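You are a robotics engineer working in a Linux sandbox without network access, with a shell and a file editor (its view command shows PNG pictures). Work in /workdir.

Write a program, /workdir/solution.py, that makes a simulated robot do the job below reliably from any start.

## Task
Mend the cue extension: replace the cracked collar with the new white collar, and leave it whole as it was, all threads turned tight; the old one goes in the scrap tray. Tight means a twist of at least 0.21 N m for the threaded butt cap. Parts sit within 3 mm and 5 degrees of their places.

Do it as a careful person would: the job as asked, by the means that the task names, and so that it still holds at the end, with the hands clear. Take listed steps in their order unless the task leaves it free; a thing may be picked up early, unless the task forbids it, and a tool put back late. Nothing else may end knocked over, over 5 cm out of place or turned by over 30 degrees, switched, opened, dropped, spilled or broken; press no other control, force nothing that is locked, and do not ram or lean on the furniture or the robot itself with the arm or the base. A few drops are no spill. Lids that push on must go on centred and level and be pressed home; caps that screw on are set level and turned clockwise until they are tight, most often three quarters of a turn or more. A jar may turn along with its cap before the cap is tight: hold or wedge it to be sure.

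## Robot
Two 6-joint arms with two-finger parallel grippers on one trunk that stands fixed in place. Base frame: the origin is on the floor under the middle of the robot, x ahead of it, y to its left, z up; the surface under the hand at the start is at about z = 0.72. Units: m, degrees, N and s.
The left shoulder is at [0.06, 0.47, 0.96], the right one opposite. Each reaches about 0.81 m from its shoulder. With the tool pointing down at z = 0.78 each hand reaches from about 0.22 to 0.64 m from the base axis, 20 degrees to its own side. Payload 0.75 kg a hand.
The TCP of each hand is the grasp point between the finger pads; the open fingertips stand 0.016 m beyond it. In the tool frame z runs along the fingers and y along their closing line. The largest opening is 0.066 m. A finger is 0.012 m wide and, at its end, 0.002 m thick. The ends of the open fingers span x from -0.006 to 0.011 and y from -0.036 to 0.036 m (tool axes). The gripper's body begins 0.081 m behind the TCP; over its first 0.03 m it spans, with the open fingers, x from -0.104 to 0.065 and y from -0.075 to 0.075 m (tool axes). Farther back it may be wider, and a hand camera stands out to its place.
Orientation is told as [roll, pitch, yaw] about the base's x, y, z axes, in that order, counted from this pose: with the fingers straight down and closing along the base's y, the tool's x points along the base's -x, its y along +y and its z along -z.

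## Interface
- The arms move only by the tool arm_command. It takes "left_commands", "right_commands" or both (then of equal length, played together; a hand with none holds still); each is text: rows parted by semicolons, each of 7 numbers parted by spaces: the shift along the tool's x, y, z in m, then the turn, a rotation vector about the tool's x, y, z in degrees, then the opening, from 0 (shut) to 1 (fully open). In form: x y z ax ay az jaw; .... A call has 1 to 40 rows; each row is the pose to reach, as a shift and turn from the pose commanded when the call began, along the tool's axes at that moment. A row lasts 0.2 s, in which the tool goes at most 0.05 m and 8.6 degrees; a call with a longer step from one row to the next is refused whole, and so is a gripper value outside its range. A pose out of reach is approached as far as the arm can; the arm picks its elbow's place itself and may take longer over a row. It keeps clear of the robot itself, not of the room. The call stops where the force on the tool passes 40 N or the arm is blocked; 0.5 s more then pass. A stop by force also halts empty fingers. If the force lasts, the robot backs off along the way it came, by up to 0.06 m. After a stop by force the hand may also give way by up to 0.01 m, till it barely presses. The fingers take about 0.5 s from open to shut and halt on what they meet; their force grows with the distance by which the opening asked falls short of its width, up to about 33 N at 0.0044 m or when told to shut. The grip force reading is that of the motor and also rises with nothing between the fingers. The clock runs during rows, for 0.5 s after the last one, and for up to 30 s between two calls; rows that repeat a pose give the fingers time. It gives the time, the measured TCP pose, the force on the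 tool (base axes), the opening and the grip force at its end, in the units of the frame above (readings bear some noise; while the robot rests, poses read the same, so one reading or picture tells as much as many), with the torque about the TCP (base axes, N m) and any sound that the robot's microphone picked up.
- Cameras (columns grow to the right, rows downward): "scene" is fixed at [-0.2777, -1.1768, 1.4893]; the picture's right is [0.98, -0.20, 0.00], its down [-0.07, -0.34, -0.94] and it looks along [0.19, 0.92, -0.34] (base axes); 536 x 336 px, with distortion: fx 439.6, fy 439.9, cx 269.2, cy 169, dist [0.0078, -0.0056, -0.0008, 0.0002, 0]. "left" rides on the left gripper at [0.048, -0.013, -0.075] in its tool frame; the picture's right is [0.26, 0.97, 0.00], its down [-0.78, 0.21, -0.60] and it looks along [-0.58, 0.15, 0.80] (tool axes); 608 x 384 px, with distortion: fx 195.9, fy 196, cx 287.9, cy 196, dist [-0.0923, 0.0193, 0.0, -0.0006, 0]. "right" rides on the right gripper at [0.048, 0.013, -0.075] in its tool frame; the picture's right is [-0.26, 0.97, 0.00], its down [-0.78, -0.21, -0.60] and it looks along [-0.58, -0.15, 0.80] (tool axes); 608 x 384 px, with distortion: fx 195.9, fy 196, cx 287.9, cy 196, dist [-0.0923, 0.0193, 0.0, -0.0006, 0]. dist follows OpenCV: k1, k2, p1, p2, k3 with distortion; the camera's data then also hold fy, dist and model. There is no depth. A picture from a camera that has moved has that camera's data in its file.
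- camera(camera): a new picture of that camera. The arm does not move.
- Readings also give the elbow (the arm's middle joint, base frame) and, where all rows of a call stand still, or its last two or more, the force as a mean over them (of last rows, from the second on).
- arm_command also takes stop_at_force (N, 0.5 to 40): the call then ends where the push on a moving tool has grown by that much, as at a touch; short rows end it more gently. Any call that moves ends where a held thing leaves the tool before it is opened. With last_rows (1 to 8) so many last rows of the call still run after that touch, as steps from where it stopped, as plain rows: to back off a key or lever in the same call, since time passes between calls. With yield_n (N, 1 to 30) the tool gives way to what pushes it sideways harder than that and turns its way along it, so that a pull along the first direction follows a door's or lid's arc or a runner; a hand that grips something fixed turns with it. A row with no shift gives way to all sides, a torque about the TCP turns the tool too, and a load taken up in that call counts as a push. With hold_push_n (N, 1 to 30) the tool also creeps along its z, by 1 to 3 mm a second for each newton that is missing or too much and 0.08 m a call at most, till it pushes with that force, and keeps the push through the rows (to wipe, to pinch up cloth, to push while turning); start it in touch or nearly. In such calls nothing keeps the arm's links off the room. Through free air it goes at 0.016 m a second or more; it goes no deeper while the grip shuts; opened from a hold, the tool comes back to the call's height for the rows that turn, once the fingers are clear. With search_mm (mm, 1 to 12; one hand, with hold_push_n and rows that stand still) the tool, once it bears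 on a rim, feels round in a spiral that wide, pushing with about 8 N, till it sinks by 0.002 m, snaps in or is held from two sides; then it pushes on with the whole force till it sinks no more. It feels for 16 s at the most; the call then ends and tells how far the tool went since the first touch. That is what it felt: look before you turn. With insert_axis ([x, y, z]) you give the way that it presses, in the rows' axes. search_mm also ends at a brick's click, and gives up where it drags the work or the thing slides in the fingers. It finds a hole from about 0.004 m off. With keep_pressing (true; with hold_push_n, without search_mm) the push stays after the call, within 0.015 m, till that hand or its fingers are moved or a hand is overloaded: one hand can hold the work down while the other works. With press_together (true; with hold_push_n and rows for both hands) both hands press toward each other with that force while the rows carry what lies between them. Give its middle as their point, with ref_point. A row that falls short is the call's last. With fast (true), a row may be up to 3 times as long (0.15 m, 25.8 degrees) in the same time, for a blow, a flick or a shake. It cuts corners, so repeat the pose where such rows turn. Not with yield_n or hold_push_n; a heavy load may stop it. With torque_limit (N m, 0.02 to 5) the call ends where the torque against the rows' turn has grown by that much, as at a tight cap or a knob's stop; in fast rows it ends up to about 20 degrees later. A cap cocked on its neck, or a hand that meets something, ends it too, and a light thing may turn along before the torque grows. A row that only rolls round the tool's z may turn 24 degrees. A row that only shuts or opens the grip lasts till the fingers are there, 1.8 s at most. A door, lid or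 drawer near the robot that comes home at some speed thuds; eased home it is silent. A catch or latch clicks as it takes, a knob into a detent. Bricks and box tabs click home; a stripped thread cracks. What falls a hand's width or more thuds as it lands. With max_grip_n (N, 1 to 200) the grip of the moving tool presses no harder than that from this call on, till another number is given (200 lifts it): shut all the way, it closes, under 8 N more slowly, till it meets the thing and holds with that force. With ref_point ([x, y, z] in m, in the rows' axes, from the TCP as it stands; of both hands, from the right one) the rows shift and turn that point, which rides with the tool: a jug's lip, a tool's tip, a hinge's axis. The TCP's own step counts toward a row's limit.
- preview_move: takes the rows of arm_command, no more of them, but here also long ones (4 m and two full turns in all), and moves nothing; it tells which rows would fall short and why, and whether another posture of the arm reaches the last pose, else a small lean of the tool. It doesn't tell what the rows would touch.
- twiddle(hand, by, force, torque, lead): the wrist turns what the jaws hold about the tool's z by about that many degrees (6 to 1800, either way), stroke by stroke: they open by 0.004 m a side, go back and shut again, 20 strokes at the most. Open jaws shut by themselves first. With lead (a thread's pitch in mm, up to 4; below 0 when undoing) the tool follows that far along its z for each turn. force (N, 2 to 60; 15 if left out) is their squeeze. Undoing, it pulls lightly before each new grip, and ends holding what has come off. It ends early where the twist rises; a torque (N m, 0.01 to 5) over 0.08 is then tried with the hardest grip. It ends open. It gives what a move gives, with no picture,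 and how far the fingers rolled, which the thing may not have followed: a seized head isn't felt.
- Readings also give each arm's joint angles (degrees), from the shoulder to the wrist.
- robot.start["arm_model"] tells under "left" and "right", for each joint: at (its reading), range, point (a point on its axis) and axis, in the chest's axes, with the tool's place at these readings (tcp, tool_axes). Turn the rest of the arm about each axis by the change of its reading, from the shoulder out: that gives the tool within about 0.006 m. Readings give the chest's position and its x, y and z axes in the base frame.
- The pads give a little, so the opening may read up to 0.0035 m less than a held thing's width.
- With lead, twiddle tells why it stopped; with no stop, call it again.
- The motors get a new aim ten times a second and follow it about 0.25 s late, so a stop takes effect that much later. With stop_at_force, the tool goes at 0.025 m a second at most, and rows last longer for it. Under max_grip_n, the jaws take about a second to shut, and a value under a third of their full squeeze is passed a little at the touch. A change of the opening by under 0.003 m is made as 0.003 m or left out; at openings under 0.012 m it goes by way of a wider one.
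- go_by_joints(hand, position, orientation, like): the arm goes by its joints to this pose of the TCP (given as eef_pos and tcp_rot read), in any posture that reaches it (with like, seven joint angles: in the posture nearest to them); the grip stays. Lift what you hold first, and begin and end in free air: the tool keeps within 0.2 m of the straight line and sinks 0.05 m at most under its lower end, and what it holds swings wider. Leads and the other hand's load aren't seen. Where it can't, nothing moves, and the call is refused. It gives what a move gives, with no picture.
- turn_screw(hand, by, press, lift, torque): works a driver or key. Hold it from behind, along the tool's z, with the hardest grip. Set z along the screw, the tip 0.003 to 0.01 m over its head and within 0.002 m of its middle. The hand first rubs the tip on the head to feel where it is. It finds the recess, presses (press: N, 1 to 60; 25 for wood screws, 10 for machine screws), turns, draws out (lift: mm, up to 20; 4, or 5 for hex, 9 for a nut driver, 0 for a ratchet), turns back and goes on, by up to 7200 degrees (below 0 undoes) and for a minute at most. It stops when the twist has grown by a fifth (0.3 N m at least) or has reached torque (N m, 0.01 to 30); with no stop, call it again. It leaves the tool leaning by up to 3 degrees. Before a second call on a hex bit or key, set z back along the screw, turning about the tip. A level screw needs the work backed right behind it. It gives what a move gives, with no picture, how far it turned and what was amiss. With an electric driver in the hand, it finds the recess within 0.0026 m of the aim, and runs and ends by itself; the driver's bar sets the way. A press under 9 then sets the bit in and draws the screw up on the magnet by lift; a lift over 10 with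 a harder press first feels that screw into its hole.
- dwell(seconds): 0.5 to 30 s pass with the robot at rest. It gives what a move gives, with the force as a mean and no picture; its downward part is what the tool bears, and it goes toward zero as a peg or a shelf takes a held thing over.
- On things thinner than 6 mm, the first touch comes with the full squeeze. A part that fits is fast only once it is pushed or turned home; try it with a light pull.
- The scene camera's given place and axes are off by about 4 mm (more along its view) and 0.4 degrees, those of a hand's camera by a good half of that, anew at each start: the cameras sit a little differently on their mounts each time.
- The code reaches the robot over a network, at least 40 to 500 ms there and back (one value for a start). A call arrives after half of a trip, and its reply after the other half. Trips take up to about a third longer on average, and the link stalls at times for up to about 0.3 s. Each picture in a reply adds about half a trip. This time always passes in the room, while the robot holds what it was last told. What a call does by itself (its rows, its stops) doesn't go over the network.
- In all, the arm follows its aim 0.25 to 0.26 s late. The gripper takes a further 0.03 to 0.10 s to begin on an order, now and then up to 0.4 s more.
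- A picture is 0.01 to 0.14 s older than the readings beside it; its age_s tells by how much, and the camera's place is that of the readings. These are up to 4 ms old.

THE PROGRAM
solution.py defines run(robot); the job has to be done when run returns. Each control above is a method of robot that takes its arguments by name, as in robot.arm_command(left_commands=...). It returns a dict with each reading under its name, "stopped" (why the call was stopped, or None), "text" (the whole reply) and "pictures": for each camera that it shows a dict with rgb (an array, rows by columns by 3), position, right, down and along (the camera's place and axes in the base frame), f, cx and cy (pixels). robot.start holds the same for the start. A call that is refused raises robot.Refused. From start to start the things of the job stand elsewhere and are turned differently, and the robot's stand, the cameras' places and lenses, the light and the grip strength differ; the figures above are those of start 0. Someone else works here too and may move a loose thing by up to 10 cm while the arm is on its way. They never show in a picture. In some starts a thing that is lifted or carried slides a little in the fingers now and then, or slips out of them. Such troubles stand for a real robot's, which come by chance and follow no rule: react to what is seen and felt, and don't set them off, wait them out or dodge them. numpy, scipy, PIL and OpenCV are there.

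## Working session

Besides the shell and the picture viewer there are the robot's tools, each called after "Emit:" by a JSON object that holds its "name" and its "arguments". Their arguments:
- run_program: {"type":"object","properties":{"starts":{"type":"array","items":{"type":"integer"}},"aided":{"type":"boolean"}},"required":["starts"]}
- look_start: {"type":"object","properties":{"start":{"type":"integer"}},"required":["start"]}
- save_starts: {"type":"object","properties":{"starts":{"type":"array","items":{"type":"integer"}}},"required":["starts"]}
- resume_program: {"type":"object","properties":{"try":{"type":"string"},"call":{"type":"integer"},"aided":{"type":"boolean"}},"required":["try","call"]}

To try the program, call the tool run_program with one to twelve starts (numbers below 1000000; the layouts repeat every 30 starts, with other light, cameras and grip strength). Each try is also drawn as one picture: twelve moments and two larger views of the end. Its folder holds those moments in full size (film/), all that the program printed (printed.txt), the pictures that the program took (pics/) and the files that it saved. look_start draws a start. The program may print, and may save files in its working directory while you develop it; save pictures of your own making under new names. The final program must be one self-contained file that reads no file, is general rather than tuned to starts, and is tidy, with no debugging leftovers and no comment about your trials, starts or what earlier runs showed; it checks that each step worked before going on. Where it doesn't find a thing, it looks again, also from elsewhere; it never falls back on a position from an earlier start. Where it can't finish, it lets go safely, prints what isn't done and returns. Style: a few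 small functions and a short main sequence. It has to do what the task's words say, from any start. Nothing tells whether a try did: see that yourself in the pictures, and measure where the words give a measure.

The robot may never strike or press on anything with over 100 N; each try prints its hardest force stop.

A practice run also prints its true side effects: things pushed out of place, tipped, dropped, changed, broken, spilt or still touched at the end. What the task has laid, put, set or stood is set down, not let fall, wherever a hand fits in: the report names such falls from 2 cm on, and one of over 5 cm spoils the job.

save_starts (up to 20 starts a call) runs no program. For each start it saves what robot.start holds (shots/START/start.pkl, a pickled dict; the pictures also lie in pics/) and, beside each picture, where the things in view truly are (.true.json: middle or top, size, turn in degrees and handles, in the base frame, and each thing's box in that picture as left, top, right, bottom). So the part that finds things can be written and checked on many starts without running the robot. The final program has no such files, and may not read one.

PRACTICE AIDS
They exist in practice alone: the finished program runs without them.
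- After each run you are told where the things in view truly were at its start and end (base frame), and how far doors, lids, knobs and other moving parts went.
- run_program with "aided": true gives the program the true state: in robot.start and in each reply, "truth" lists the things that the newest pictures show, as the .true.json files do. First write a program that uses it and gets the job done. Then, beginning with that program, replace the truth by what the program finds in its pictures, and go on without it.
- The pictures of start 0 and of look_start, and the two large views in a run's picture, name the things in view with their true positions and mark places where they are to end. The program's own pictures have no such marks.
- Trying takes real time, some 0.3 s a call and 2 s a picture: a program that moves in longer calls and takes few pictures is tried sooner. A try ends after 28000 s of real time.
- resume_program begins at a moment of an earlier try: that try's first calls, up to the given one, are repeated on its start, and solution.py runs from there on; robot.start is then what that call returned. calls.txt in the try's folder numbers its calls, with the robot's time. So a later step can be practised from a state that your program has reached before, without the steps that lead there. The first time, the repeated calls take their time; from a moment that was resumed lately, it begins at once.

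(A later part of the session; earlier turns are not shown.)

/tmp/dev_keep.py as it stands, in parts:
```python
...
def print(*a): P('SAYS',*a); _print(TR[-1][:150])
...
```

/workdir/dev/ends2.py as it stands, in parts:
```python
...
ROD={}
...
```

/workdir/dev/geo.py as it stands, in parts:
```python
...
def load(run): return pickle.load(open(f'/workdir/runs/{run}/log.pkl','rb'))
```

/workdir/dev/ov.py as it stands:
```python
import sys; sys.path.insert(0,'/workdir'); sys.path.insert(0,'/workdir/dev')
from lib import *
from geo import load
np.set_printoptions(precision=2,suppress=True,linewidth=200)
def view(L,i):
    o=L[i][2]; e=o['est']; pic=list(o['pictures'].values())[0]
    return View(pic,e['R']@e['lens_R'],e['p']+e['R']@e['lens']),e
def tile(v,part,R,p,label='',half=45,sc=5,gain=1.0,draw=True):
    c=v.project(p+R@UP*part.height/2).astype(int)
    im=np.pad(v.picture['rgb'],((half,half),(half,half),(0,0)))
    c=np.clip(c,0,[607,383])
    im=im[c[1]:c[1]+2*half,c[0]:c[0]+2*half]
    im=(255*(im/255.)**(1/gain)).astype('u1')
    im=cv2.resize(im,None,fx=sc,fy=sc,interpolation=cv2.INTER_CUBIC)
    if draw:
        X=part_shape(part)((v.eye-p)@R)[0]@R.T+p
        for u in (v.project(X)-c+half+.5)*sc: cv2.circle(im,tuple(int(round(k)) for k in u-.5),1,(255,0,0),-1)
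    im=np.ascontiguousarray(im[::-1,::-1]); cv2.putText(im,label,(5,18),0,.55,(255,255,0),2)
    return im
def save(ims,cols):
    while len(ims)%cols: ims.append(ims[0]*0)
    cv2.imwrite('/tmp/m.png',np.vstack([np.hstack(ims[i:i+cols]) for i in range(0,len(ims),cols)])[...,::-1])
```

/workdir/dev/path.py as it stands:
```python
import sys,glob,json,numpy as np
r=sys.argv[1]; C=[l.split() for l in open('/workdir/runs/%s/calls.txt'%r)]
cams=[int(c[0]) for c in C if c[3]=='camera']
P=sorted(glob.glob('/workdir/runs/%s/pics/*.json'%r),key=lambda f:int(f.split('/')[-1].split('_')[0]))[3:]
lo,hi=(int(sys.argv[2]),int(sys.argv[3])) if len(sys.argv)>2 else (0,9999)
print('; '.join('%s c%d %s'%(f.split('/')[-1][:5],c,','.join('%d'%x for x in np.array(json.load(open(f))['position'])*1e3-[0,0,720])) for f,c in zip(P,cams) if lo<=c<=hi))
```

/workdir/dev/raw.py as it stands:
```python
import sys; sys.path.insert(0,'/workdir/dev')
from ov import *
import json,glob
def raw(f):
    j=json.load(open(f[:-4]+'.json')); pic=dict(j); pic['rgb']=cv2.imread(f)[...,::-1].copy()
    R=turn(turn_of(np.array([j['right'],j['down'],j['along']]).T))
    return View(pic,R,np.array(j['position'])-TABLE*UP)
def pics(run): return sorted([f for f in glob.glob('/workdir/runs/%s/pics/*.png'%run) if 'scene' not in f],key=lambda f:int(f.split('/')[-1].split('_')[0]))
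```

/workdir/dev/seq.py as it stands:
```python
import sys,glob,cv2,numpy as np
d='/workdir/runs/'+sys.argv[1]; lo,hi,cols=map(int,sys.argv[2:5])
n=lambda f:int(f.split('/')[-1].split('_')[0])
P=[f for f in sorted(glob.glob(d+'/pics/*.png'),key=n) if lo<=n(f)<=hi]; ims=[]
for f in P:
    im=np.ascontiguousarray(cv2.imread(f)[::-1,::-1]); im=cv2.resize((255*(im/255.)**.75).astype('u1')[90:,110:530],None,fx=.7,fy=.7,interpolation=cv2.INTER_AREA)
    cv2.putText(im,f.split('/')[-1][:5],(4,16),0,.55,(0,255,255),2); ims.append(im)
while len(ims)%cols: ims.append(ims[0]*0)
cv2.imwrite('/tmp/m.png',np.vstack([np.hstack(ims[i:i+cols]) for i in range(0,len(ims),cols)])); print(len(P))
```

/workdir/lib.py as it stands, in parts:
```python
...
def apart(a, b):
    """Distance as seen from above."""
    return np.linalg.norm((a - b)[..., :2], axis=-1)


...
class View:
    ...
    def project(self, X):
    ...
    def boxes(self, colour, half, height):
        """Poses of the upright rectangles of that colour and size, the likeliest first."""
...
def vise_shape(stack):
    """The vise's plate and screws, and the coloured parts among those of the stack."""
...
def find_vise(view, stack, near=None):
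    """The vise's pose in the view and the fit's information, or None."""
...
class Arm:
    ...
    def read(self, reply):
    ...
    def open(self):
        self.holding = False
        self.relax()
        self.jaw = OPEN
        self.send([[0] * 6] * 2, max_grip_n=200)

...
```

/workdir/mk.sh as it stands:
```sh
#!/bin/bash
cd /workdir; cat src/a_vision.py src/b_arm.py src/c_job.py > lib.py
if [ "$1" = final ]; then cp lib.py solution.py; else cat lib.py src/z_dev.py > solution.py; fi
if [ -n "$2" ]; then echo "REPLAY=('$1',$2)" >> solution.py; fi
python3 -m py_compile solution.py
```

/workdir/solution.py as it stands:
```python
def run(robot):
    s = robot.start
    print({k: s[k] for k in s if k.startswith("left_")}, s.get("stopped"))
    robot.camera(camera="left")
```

View /tmp/m.png

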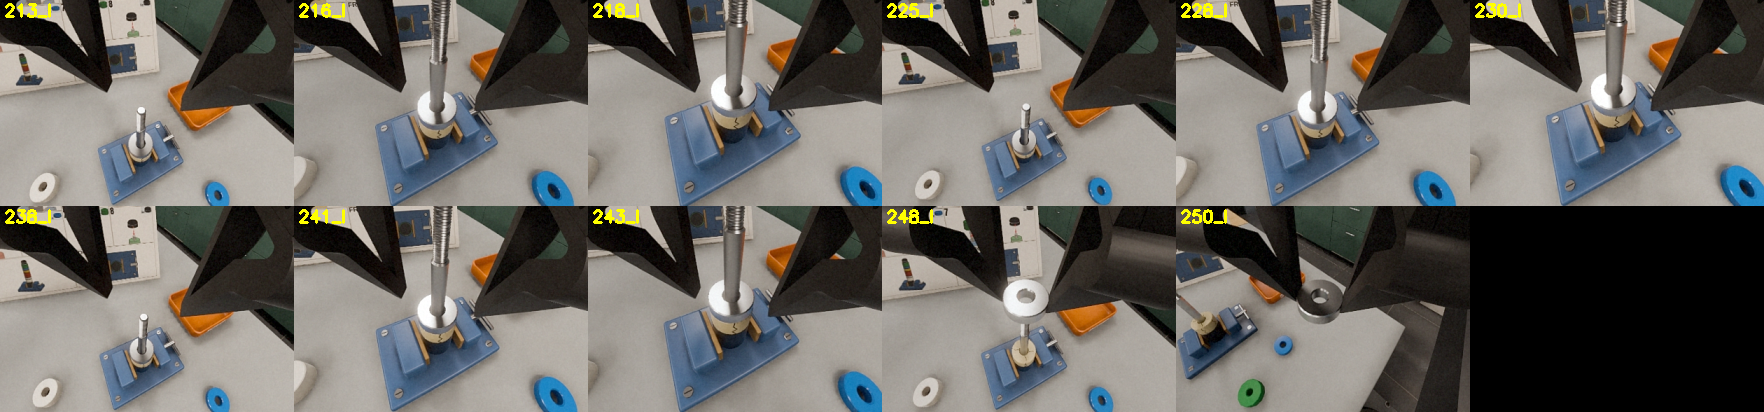

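Emit:
{"name": "resume_program", "arguments": {"try": "023_start4007", "call": 187}}

```text
start 4007: the program ran to its end; ended at 313 s after 1 calls; force stops 1, the hardest at 59 N; side effects: none; picture: runs/024_start4007/film.png
truly, at the start (base frame, m): white collar middle [0.484, 0.25, 0.729], turned 42.0 degrees; red wooden sleeve middle [0.465, 0.11, 0.807], turned -90.0 degrees; brass balance weight middle [0.465, 0.11, 0.828], turned -90.0 degrees; threaded butt cap middle [0.465, 0.11, 0.855], turned -90.0 degrees; push-on bumper middle [0.465, 0.11, 0.876], turned -90.0 degrees; cracked collar middle [0.465, 0.11, 0.774], turned -90.0 degrees; scrap tray top [0.505, -0.05, 0.724], turned -90.0 degrees; orange scrap tray middle [0.505, -0.05, 0.732], turned -90.0 degrees; red tape gun middle [0.414, 0.515, 0.749], turned 0.0 degrees
truly, at the end (base frame, m): white collar middle [0.484, 0.25, 0.729], turned 42.0 degrees; silver trim ring middle [0.465, 0.11, 0.788], turned -84.0 degrees; red wooden sleeve middle [0.421, 0.288, 0.734], turned -67.0 degrees; brass balance weight middle [0.34, 0.18, 0.727], turned -94.0 degrees; blue inlay ring middle [0.367, 0.032, 0.725], turned -102.0 degrees; threaded butt cap middle [0.342, 0.106, 0.73], turned -104.0 degrees; push-on bumper middle [0.398, 0.217, 0.729], turned -85.0 degrees; cracked collar middle [0.465, 0.109, 0.774], turned -89.0 degrees; scrap tray top [0.505, -0.05, 0.724], turned -90.0 degrees; orange scrap tray middle [0.505, -0.05, 0.732], turned -90.0 degrees; cue extension leaflet middle [0.764, 0.164, 0.853], turned -102.0 degrees; red tape gun middle [0.414, 0.515, 0.749], turned 0.0 degrees
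truly, parts that move: brown carton right wall turns from 90 (shut) to 0 (open) degrees: 2 at the start, 2 to 2 on the way, 2 at the end; brown carton right bottom flap turns from 90 (shut) to 0 (open) degrees: -0 at the start, -0 to -0 on the way, -0 at the end; brown carton right top flap turns from 90 (shut) to 0 (open) degrees: -0 at the start, -0 to -0 on the way, -0 at the end
{'left_eef_pos': [0.4652, 0.1107, 0.83], 'left_tcp_rot': [1.6, -8.3, -43.5], 'left_ft_force': [5.1, -3.6, 2.2], 'left_wrist_torque': [0.28, 0.39, 0.06], 'left_gripper_width': 0.0099, 'left_gripper_force': 32.7, 'left_joint angles': [42.1, 40.2, 0.0, 74.1, -1.7, 57.5, -0.5], 'left_elbow': [0.237, 0.3101, 1.1509]} stopped in row 8 (left hand): the force on the tool passed its limit at 59 N (the readings are from after the stop); the commanded pose is now the measured one
```

```bash
cd /workdir; ls runs/024_start4007/pics; cat > /tmp/z.py <<'E'
import sys; sys.path.insert(0,'/workdir/dev')
from raw import *
ims=[]
for n in (579,582,592,594,612,614,626):
    f='/workdir/runs/023_start4283/pics/%d_left.png'%n; v=raw(f); c=v.project(np.r_[.515,.11,.15])
    M=cv2.getRotationMatrix2D(tuple(map(float,c)),180,2.4); M[:,2]+=[110,150]-c
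    im=cv2.warpAffine((255*(cv2.imread(f)/255.)**.6).astype('u1'),M,(220,300),flags=cv2.INTER_CUBIC)
    cv2.putText(im,'4283 %d'%n,(5,22),0,.7,(0,255,255),2); ims.append(im)
top=np.hstack(ims); f=sorted(glob.glob('/workdir/runs/024_start4007/pics/*left.png'))[-1]
b=[cv2.resize((255*(cv2.imread(g)/255.)**.7).astype('u1')[::-1,::-1][:330,120:505],None,fx=2,fy=2,interpolation=cv2.INTER_CUBIC) for g in ('/workdir/runs/023_start4007/pics/218_left.png',f)]
cv2.imwrite('/tmp/m.png',np.vstack([top,np.hstack(b)]))
E
python3 /tmp/z.py
```

```text
223_left.json
223_left.png
```

View /tmp/m.png

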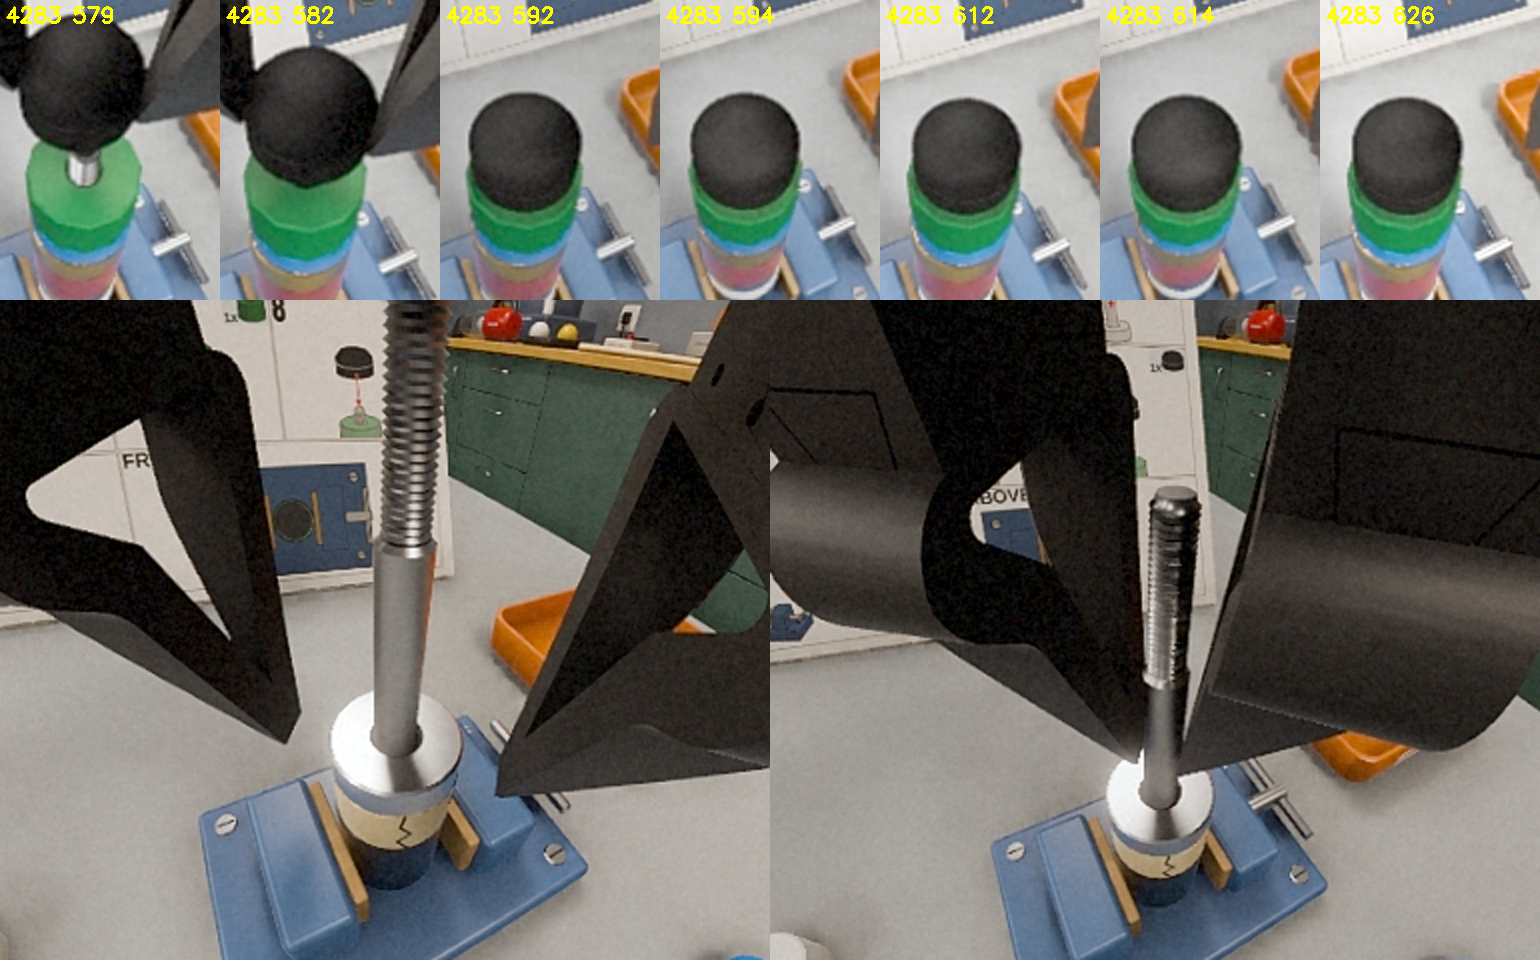

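```bash
cd /workdir; ./mk.sh final; md5sum solution.py /tmp/final_023.py; for s in 4259 4101 4196 4291; do echo "== $s"; python3 dev/path.py 023_start$s | tr ';' '\n' | awk '{split($3,a,","); if (a[3]<215) printf "%s(%s) ", $1, $3; else printf "%s ", substr($1,1,3)}'; echo; done
```

```text
20dcd2c6b42c3c9f7699c9baac9ae2cf  solution.py
20dcd2c6b42c3c9f7699c9baac9ae2cf  /tmp/final_023.py
== 4259
005 009 012 013 014 016 019 021 023 026 028 032 034 038 040 054 056 061 072 081 092 103 116 120 130 132 144 146 149 151_r(424,-211,199) 157 159 171 174 177_r(425,-212,209) 179_r(424,-211,188) 185 187 189 191 202 204 208_r(424,-211,195) 210_r(423,-212,168) 215 218 220 222 224 226 238 241 244_r(426,-211,169) 246_r(425,-213,149) 251 253 256 267 269 271 274_r(413,-221,144) 276_r(411,-222,120) 280 282 285_r(413,-220,143) 287_r(411,-222,120) 291 293 294 306 308 310 314_r(574,-289,80) 316_r(572,-290,73) 319_r(572,-290,99) 323 335 338_r(477,-97,117) 340_r(478,-96,96) 348_r(478,-96,121) 351 354 362 365 368_r(245,-250,103) 370_r(246,-252,85) 373_r(246,-250,116) 376 378 388 390 393_r(368,-17,120) 395_r(368,-21,96) 401_r(368,-20,127) 405 408 417 419 422_r(295,-272,103) 424_r(294,-274,86) 429_r(292,-274,118) 432 437 445 447 451_r(264,-182,98) 453_r(266,-181,88) 459_r(263,-181,118) 462 465 473 475 479_r(368,-308,124) 481_r(366,-310,96) 485_r(364,-308,124) 488 490 498 502 513 526 536 546 558 561 563 567_r(305,-227,110) 570 572 575_r(276,-172,111) 577_r(276,-173,86) 581_r(273,-174,118) 584 590 599 602 614 616 618 
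== 4101
005 008 009 010 012 013 016 019 021 024 026 030 032 037 039 054 056 061 077 087 099 110 120 123 135 138 141 143_l(409,134,199) 150 152 165 167 170_l(408,134,207) 172_l(406,136,186) 182 186_l(406,134,206) 188_l(407,134,184) 191 194 206 208 211_l(406,135,193) 213_l(407,135,167) 217 219 231 233 236_l(411,135,166) 238_l(408,137,146) 245 247 259 261 263 267_l(394,143,142) 269_l(396,147,121) 272 274 275 288 290 293 296_l(456,153,110) 298_l(456,151,94) 303_l(455,153,122) 306 310 320 323 326_l(246,170,98) 328_l(244,171,83) 332_l(246,172,113) 335 339 348 350 353_l(425,287,119) 355_l(423,288,96) 360_l(424,290,122) 363 368 378 380 383_l(294,49,106) 385_l(293,51,84) 388_l(291,52,110) 391 394 405 407 410_l(300,199,98) 412_l(298,199,83) 417_l(297,198,115) 421 423 431 433 436_l(390,241,123) 438_l(392,239,90) 442_l(390,237,120) 446 453 461 465 479 491 500 511 524 527 529 532_l(292,123,109) 534_l(290,124,82) 539_l(292,123,117) 542 545 557 559 573 575 578 
== 4196
005 008 009 010 012 015 017 020 022 025 027 030 032 035 038 046 049 051 065 067 072 084 094 104 114 128 130 142 145 148 150_l(369,98,200) 158 160 173 175 178_l(370,99,211) 180_l(369,101,187) 186 188 200 203 206_l(370,99,197) 208_l(370,101,169) 213 216 227 229 232_l(369,99,169) 234_l(370,99,148) 239 241 253 255 257 260_l(358,113,144) 263_l(358,112,120) 266 268 281 283 287 288 290 292 295 299_r(294,-78,101) 301_r(289,-78,88) 307_r(290,-80,115) 310 311 323 325 327 331 334_l(361,205,116) 337_l(362,207,93) 342_l(362,208,124) 345 347 359 361 364_l(308,244,101) 366_l(306,246,86) 371_l(305,247,113) 376 379_l(338,264,100) 381_l(336,265,84) 385_l(337,263,115) 388 392 402 404 407_l(386,272,121) 409_l(383,273,96) 412_l(383,274,124) 416 420 428 430 433_l(266,206,103) 435_l(267,207,89) 440_l(265,209,115) 443 445 453 455 458_l(251,114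,102) 460_l(249,119,85) 464_l(249,120,114) 467 472 481 483 486_l(273,46,124) 488_l(272,45,96) 497_l(273,46,124) 500 502 510 514 524 534 545 553 566 569 571 574_l(370,219,114) 576_l(368,220,87) 583_l(367,220,115) 586 588 597 599 616 618 620 
== 4291
005 009 010 011 014 016 018 021 023 027 028 031 033 036 039 041 044 046 050 053 056 058 064 067 080 082 087 097 107 118 130 140 142 154 157 160 162_r(365,-73,196) 167 170 182 184 187_r(365,-75,209) 189_r(365,-74,182) 195 197 208 210 214_r(365,-73,195) 216_r(365,-74,166) 221 223 235 238 241_r(365,-73,164) 243_r(366,-72,144) 247 249 257 269 271 273 277_r(355,-84,143) 279_r(354,-85,118) 284 286 287 300 302 304 307_r(266,-171,101) 310_r(264,-172,91) 316_r(267,-171,121) 319 324 335 337 340_r(266,-28,109) 342_r(267,-31,85) 348_r(267,-30,110) 351 353 362 365 368_r(364,-289,121) 371 373 376_r(459,-286,123) 378_r(459,-286,94) 382_r(459,-288,122) 385 389 400 402 405_r(310,-246,107) 407_r(309,-247,84) 411_r(309,-248,114) 414 418 428 431 434_r(393,-244,102) 436_r(391,-243,82) 440_r(389,-244,112) 443 447 460 462 465_r(351,-176,123) 467_r(351,-179,91) 473_r(351,-178,122) 476 481 492 496 508 519 530 540 556_r(364,-17,214) 559 561 564_r(247,-79,114) 566_r(246,-80,82) 570_r(249,-81,113) 573 577 586 588 601 603 605 
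```

```bash
cd /workdir; cat > /tmp/z4.py <<'E'
import glob,cv2,numpy as np
rows=[]
for s,ns in (('4259',(210,215,218,220,222,224)),('4259',(276,280,282,285,287,291)),('4259',(561,563,567,570,572,575)),('4101',(167,172,182,186,188,191)),('4196',(366,371,376,379,381,385)),('4291',(362,365,368,371,373,376))):
    ims=[]
    for n in ns:
        f=glob.glob('/workdir/runs/023_start%s/pics/%03d_*.png'%(s,n))[0]
        im=cv2.resize((255*(cv2.imread(f)[::-1,::-1]/255.)**.75).astype('u1')[90:,110:530],None,fx=.7,fy=.7,interpolation=cv2.INTER_AREA)
        cv2.putText(im,'%s %d'%(s,n),(4,16),0,.55,(0,255,255),2); ims.append(im)
    rows.append(np.hstack(ims))
cv2.imwrite('/tmp/m.png',np.vstack(rows))
E
python3 /tmp/z4.py
```

```text
(no output)
```

View /tmp/m.png

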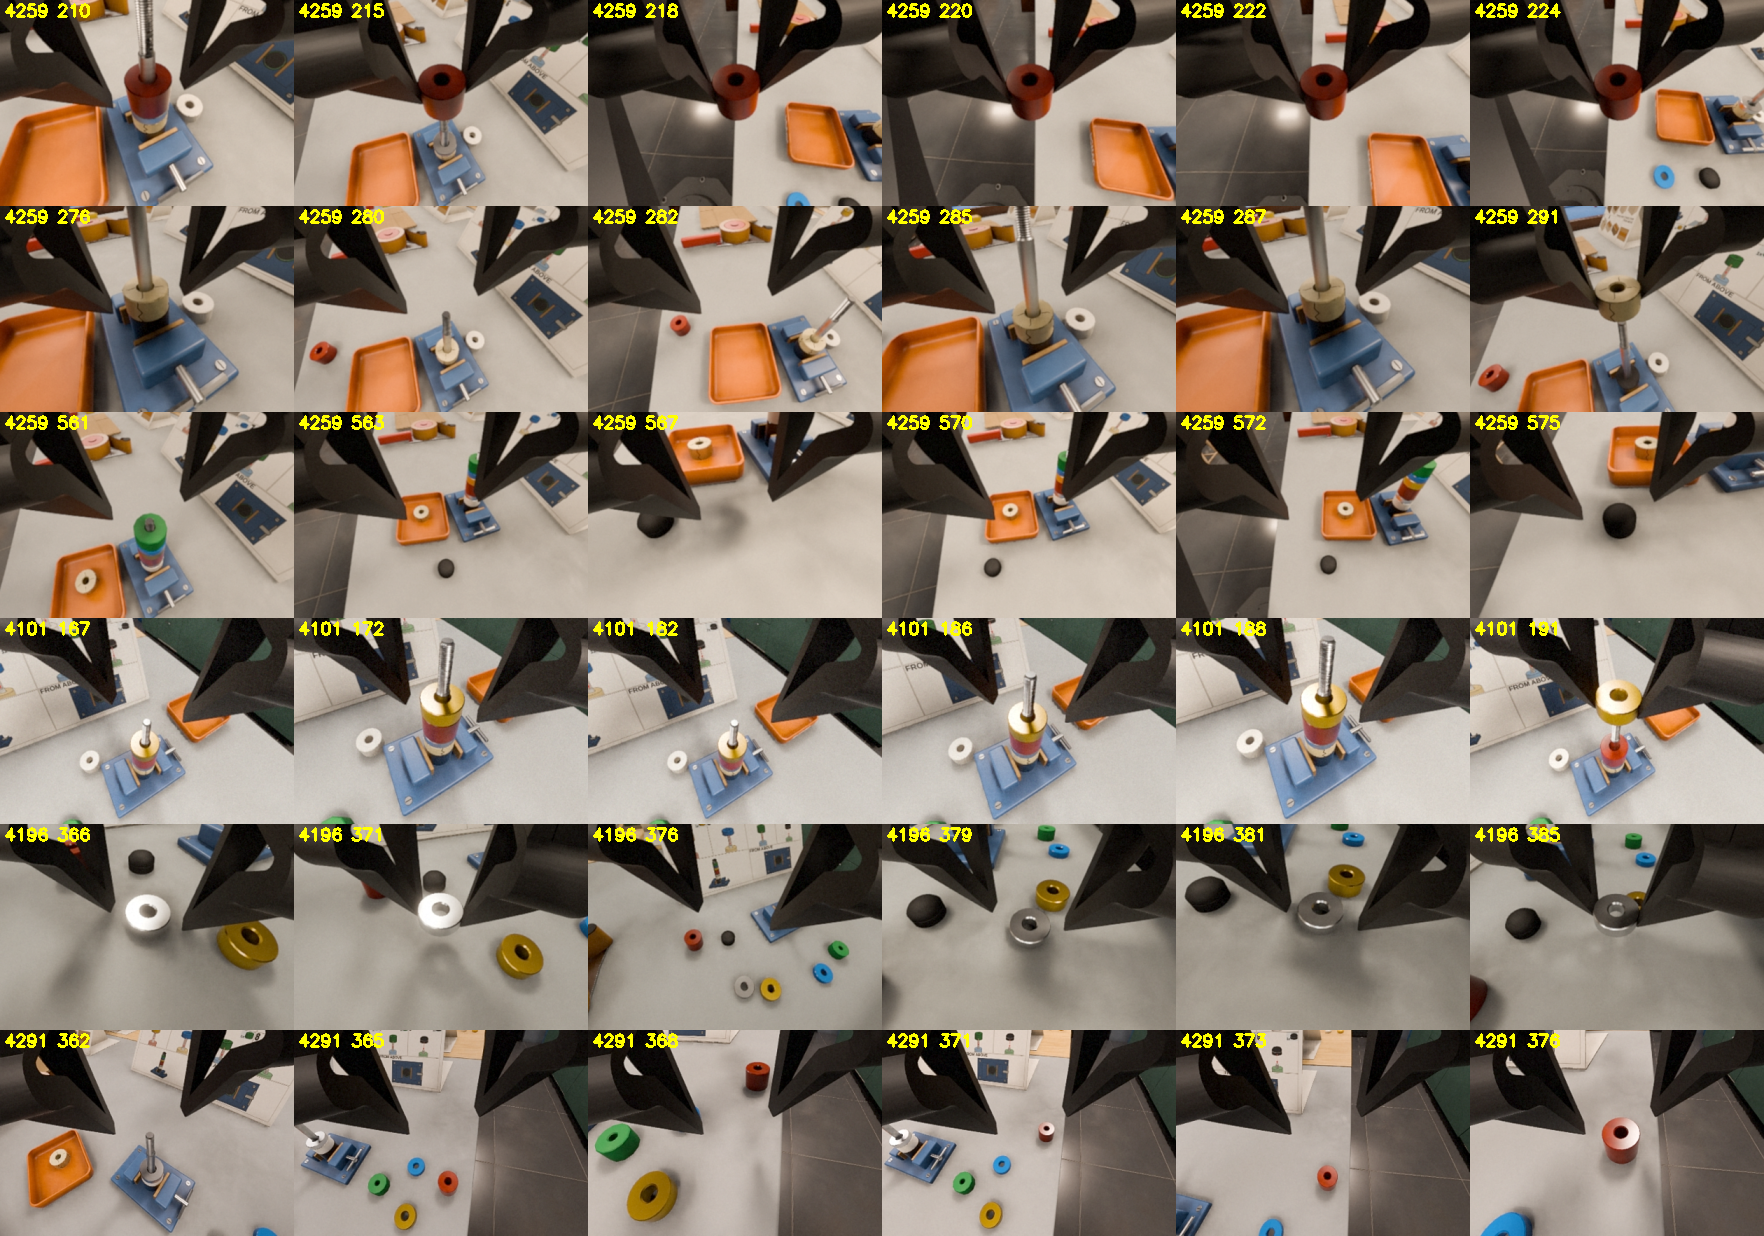

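```bash
cd /workdir; for r in runs/01[678]* runs/021*; do awk -v r=${r#runs/} '/TAKE_OFF|PUT_ON|SCRAP/{s=$2" "$3} /vise share/&&s&&$4<0.5{printf "%s %s %s %s; ", substr(r,10), s, $1, $4}' $r/trace.txt; done; echo; cat > /tmp/z5.py <<'E'
import sys; sys.path.insert(0,'/workdir/dev')
from raw import *
for run in ('023_start4259','019_start2129'):
  P=pics(run); prev=None
  for f in P:
    j=json.load(open(f[:-4]+'.json')); e=np.array(j['position'])
    if apart(e,np.array([.412,-.221,0]))<.02 and .11<e[2]-.72<.15:
        v=raw(f); r=find_vise(v,set()) 
        if r: prev=r
        R,p,share,_=v.fit(vise_shape(set()),*prev[:2],0.01,2); print(run,f[-13:],'z %.3f'%v.eye[2],bool(r),'%.2f'%share)
E
python3 /tmp/z5.py; python3 dev/seq.py 023_start4259 103 132 6
```

```text
113 SCRAP cracked #237 0.30; 44 SCRAP cracked #239 0.17; 44 SCRAP cracked #243 0.23; 64 SCRAP cracked #266 0.20; 80 PUT_ON white #281 0.17; 80 PUT_ON white #283 0.24; 80 PUT_ON white #293 0.16; 122 SCRAP cracked #249 0.36; 122 SCRAP cracked #251 0.24; 122 SCRAP cracked #253 0.34; 126 SCRAP cracked #244 0.18; 126 SCRAP cracked #247 0.31; 133 SCRAP cracked #247 0.17; 133 SCRAP cracked #249 0.48; 133 SCRAP cracked #251 0.27; 136 SCRAP cracked #244 0.47; 155 SCRAP cracked #238 0.18; 155 SCRAP cracked #242 0.31; 165 PUT_ON white #271 0.16; 165 PUT_ON white #273 0.27; 167 SCRAP cracked #229 0.19; 167 SCRAP cracked #233 0.24; 168 SCRAP cracked #235 0.17; 168 SCRAP cracked #238 0.23; 168 SCRAP cracked #240 0.29; 169 SCRAP cracked #238 0.11; 169 SCRAP cracked #242 0.29; 172 SCRAP cracked #233 0.21; 172 SCRAP cracked #237 0.39; 174 SCRAP cracked #238 0.19; 174 SCRAP cracked #242 0.33; 175 SCRAP cracked #246 0.19; 175 SCRAP cracked #248 0.39; 178 SCRAP cracked #241 0.16; 178 SCRAP cracked #243 0.34; 178 SCRAP cracked #245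 0.32; 179 SCRAP cracked #235 0.48; 3095 SCRAP cracked #242 0.16; 3095 SCRAP cracked #246 0.38; 3189 SCRAP cracked #249 0.28; 
5Traceback (most recent call last):
  File "/tmp/z5.py", line 10, in <module>
    R,p,share,_=v.fit(vise_shape(set()),*prev[:2],0.01,2); print(run,f[-13:],'z %.3f'%v.eye[2],bool(r),'%.2f'%share)
                                         ~~~~^^^^
TypeError: 'NoneType' object is not subscriptable
```

View /tmp/m.png

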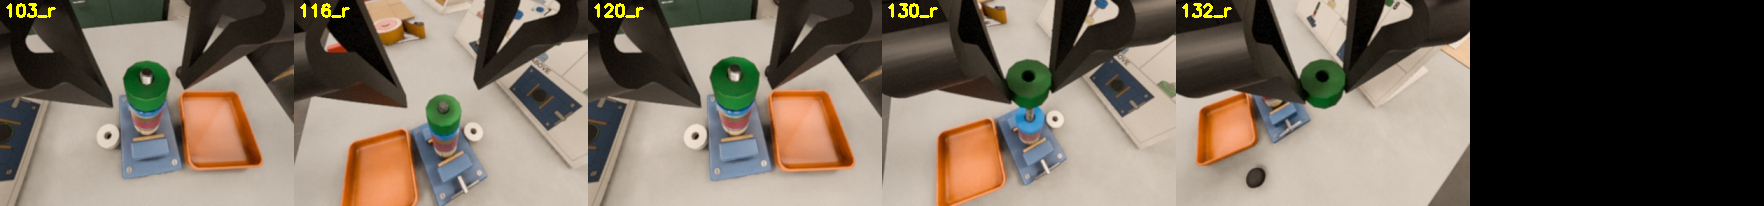

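```bash
cd /workdir; cat > /tmp/z5.py <<'E'
import sys; sys.path.insert(0,'/workdir/dev')
from raw import *
from multiprocessing import Pool
cv2.setNumThreads(1)
def scores(v,stack=set()):
    out=[]
    for box in v.boxes(BLUE,PLATE_HALF,0.008):
        for rough in ((4,(14,14,12,10,8,6)),(0.3,(10,10,8,8))):
            R,p,_,_=v.fit(vise_shape(stack),*box,0.02,*rough)
            R,p,share,_=v.fit(vise_shape(stack),R,p,0.02,4)
            if abs(p[2])<.06 and apart(p,v.eye)<.2: out.append(round(share-10*(1-R[2,2]),2))
    return max(out+[0])
def one(run):
    out=[]
    for f in pics(run):
        j=json.load(open(f[:-4]+'.json')); e=np.array(j['position'])
        n=int(f.split('/')[-1].split('_')[0])
        if 200<n<330 and .113<e[2]-.72<.147 and -.97<j['along'][2]:
            v=raw(f); tip=v.eye+v.R[:,2]*.1
            if v.colours[...,BLUE].mean()>.02: out.append((run[4:],n,round(v.eye[2]*1e3),scores(v)))
    return out
runs=[d.split('/')[-1] for d in sorted(glob.glob('/workdir/runs/02[03]*')+glob.glob('/workdir/runs/019*'))]
with Pool(2) as p: R=sum(p.map(one,runs,1),[])
print(len(R),np.percentile([r[3] for r in R],[0,5,25,50,100])); print([(*r[:3],float(r[3])) for r in sorted(R,key=lambda r:r[3])[:14]])
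E
OMP_NUM_THREADS=1 python3 /tmp/z5.py
```

```text
107 [0.   0.   0.18 0.7  0.98]
[('start2044', 327, 115, 0.0), ('start2258', 314, 116, 0.0), ('start3157', 276, 115, 0.0), ('start3157', 312, 116, 0.0), ('start3220', 316, 116, 0.0), ('start3284', 297, 115, 0.0), ('start3284', 304, 114, 0.0), ('start3315', 309, 114, 0.0), ('start4007', 315, 125, 0.0), ('start4101', 303, 123, 0.0), ('start4164', 317, 116, 0.0), ('start4164', 322, 117, 0.0), ('start4196', 307, 116, 0.0), ('start4291', 316, 122, 0.0)]
```

```bash
cd /workdir; python3 - <<'E'
s=open('/tmp/z5.py').read(); e=open('dev/ends2.py').read()
rod=e[e.index('ROD={}'):e.index('ims=[]')]
s=s.replace('def scores',rod+"ROD[29]=np.array([.477,-.18,0]); ROD[1]=np.array([.415,-.04,0])\ndef scores")
s=s.replace("if 200<n<330 and .113<e[2]-.72<.147 and -.97<j['along'][2]:","if 200<n<330 and .105<e[2]-.72<.16 and .065<apart(e,ROD[int(run.split('start')[1])%30])<.1:")
s=s.replace("glob.glob('/workdir/runs/019*')","glob.glob('/workdir/runs/01[6-9]*')").replace("scores(v)))","scores(v),len(v.boxes(BLUE,PLATE_HALF,0.008))))").replace("float(r[3]))","float(r[3]),r[4])")
open('/tmp/z5.py','w').write(s)
E
OMP_NUM_THREADS=1 python3 /tmp/z5.py
```

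```text
131 [0.   0.11 0.69 0.82 0.98]
[('start179', 326, 116, 0.0, 0), ('start179', 269, 144, 0.03, 3), ('start179', 271, 122, 0.04, 2), ('start2150', 245, 118, 0.06, 2), ('start4259', 285, 143, 0.09, 3), ('start4259', 274, 144, 0.1, 3), ('start2129', 253, 121, 0.11, 2), ('start2129', 251, 143, 0.12, 3), ('start2221', 278, 117, 0.12, 1), ('start2300', 263, 119, 0.12, 2), ('start4259', 287, 121, 0.12, 2), ('start121', 281, 116, 0.14, 1), ('start4259', 276, 120, 0.14, 2), ('start3000', 278, 119, 0.18, 1)]
```

```bash
cd /workdir; python3 - <<'E'
import glob,re,pickle,numpy as np
J=[]
for d in sorted(glob.glob('runs/01[678]*')):
    T=open(d+'/trace.txt').read(); T=T[T.index('SCRAP cracked'):T.index('PUT_ON white')]; L=pickle.load(open(d+'/log.pkl','rb'))
    I=[int(m[1]) for m in re.finditer(r'#(\d+)  measure \[(.*?)\]',T) if float(m[2].split()[2])>30][:2]
    J.append([np.linalg.norm(L[i][2]['jump'][0]) for i in I])
J=np.array([j for j in J if len(j)==2]); print(np.percentile(J,[0,50,90,100],axis=0).round(1))
E
sed -n '/SCRAP cracked/,/grasped/p' runs/018_start179/trace.txt | head -9 | cut -c1-120; sed -n '/SCRAP cracked/,/grasped/p' runs/017_start121/trace.txt | head -9 | cut -c1-120
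```

```text
[[0.2 0.1]
 [1.3 0.5]
 [2.3 1. ]
 [3.8 1.6]]
#226 SCRAP cracked collar
#228  spot [ 463.1  -183.41   48.92] 0.80 0.88  TRUE [ 477. -180.   45.] t0
#230  tray [ 404. -100.    0.] -54.0
#233  measure [ 463.37 -183.4    44.44] 0.74 0.84  TRUE [ 477. -180.   45.] t0
#235   vise share 0.48
#235  measure [ 463.46 -183.53   43.81] 0.76 0.89  TRUE [ 477. -180.   45.] t0
#237   settle x2 [-0.38 -0.45 -0.61]
#238   shut 0.0306
#238  grasped [ 7.05  0.   23.39] q [ 33.  33. 100.   2.  27.  -2.]
#235 SCRAP cracked collar
#237  spot [427.8  -45.63  46.64] 0.80 0.82  TRUE [415. -40.  45.] t0
#239  tray [340. 108.   0.] -18.0
#242   jump [ 0.   -3.18  2.06] [ 0.05  0.22 -0.36]
#242  measure [427.38 -48.54  46.9 ] 0.70 0.82  TRUE [415. -40.  45.] t0
#244   vise share 0.59
#244  measure [427.62 -47.93  45.82] 0.63 0.82  TRUE [415. -40.  45.] t0
#247   settle x3 [ 0.32 -1.24 -0.41]
#248   shut 0.0297
```

```bash
cd /workdir && md5sum solution.py /tmp/final_023.py && wc -l solution.py src/*.py && cat mk.sh
```

```text
20dcd2c6b42c3c9f7699c9baac9ae2cf  solution.py
20dcd2c6b42c3c9f7699c9baac9ae2cf  /tmp/final_023.py
  1229 solution.py
   377 src/a_vision.py
   248 src/b_arm.py
   604 src/c_job.py
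    66 src/z_dev.py
  2524 total
#!/bin/bash
cd /workdir; cat src/a_vision.py src/b_arm.py src/c_job.py > lib.py
if [ "$1" = final ]; then cp lib.py solution.py; else cat lib.py src/z_dev.py > solution.py; fi
if [ -n "$2" ]; then echo "REPLAY=('$1',$2)" >> solution.py; fi
python3 -m py_compile solution.py
```

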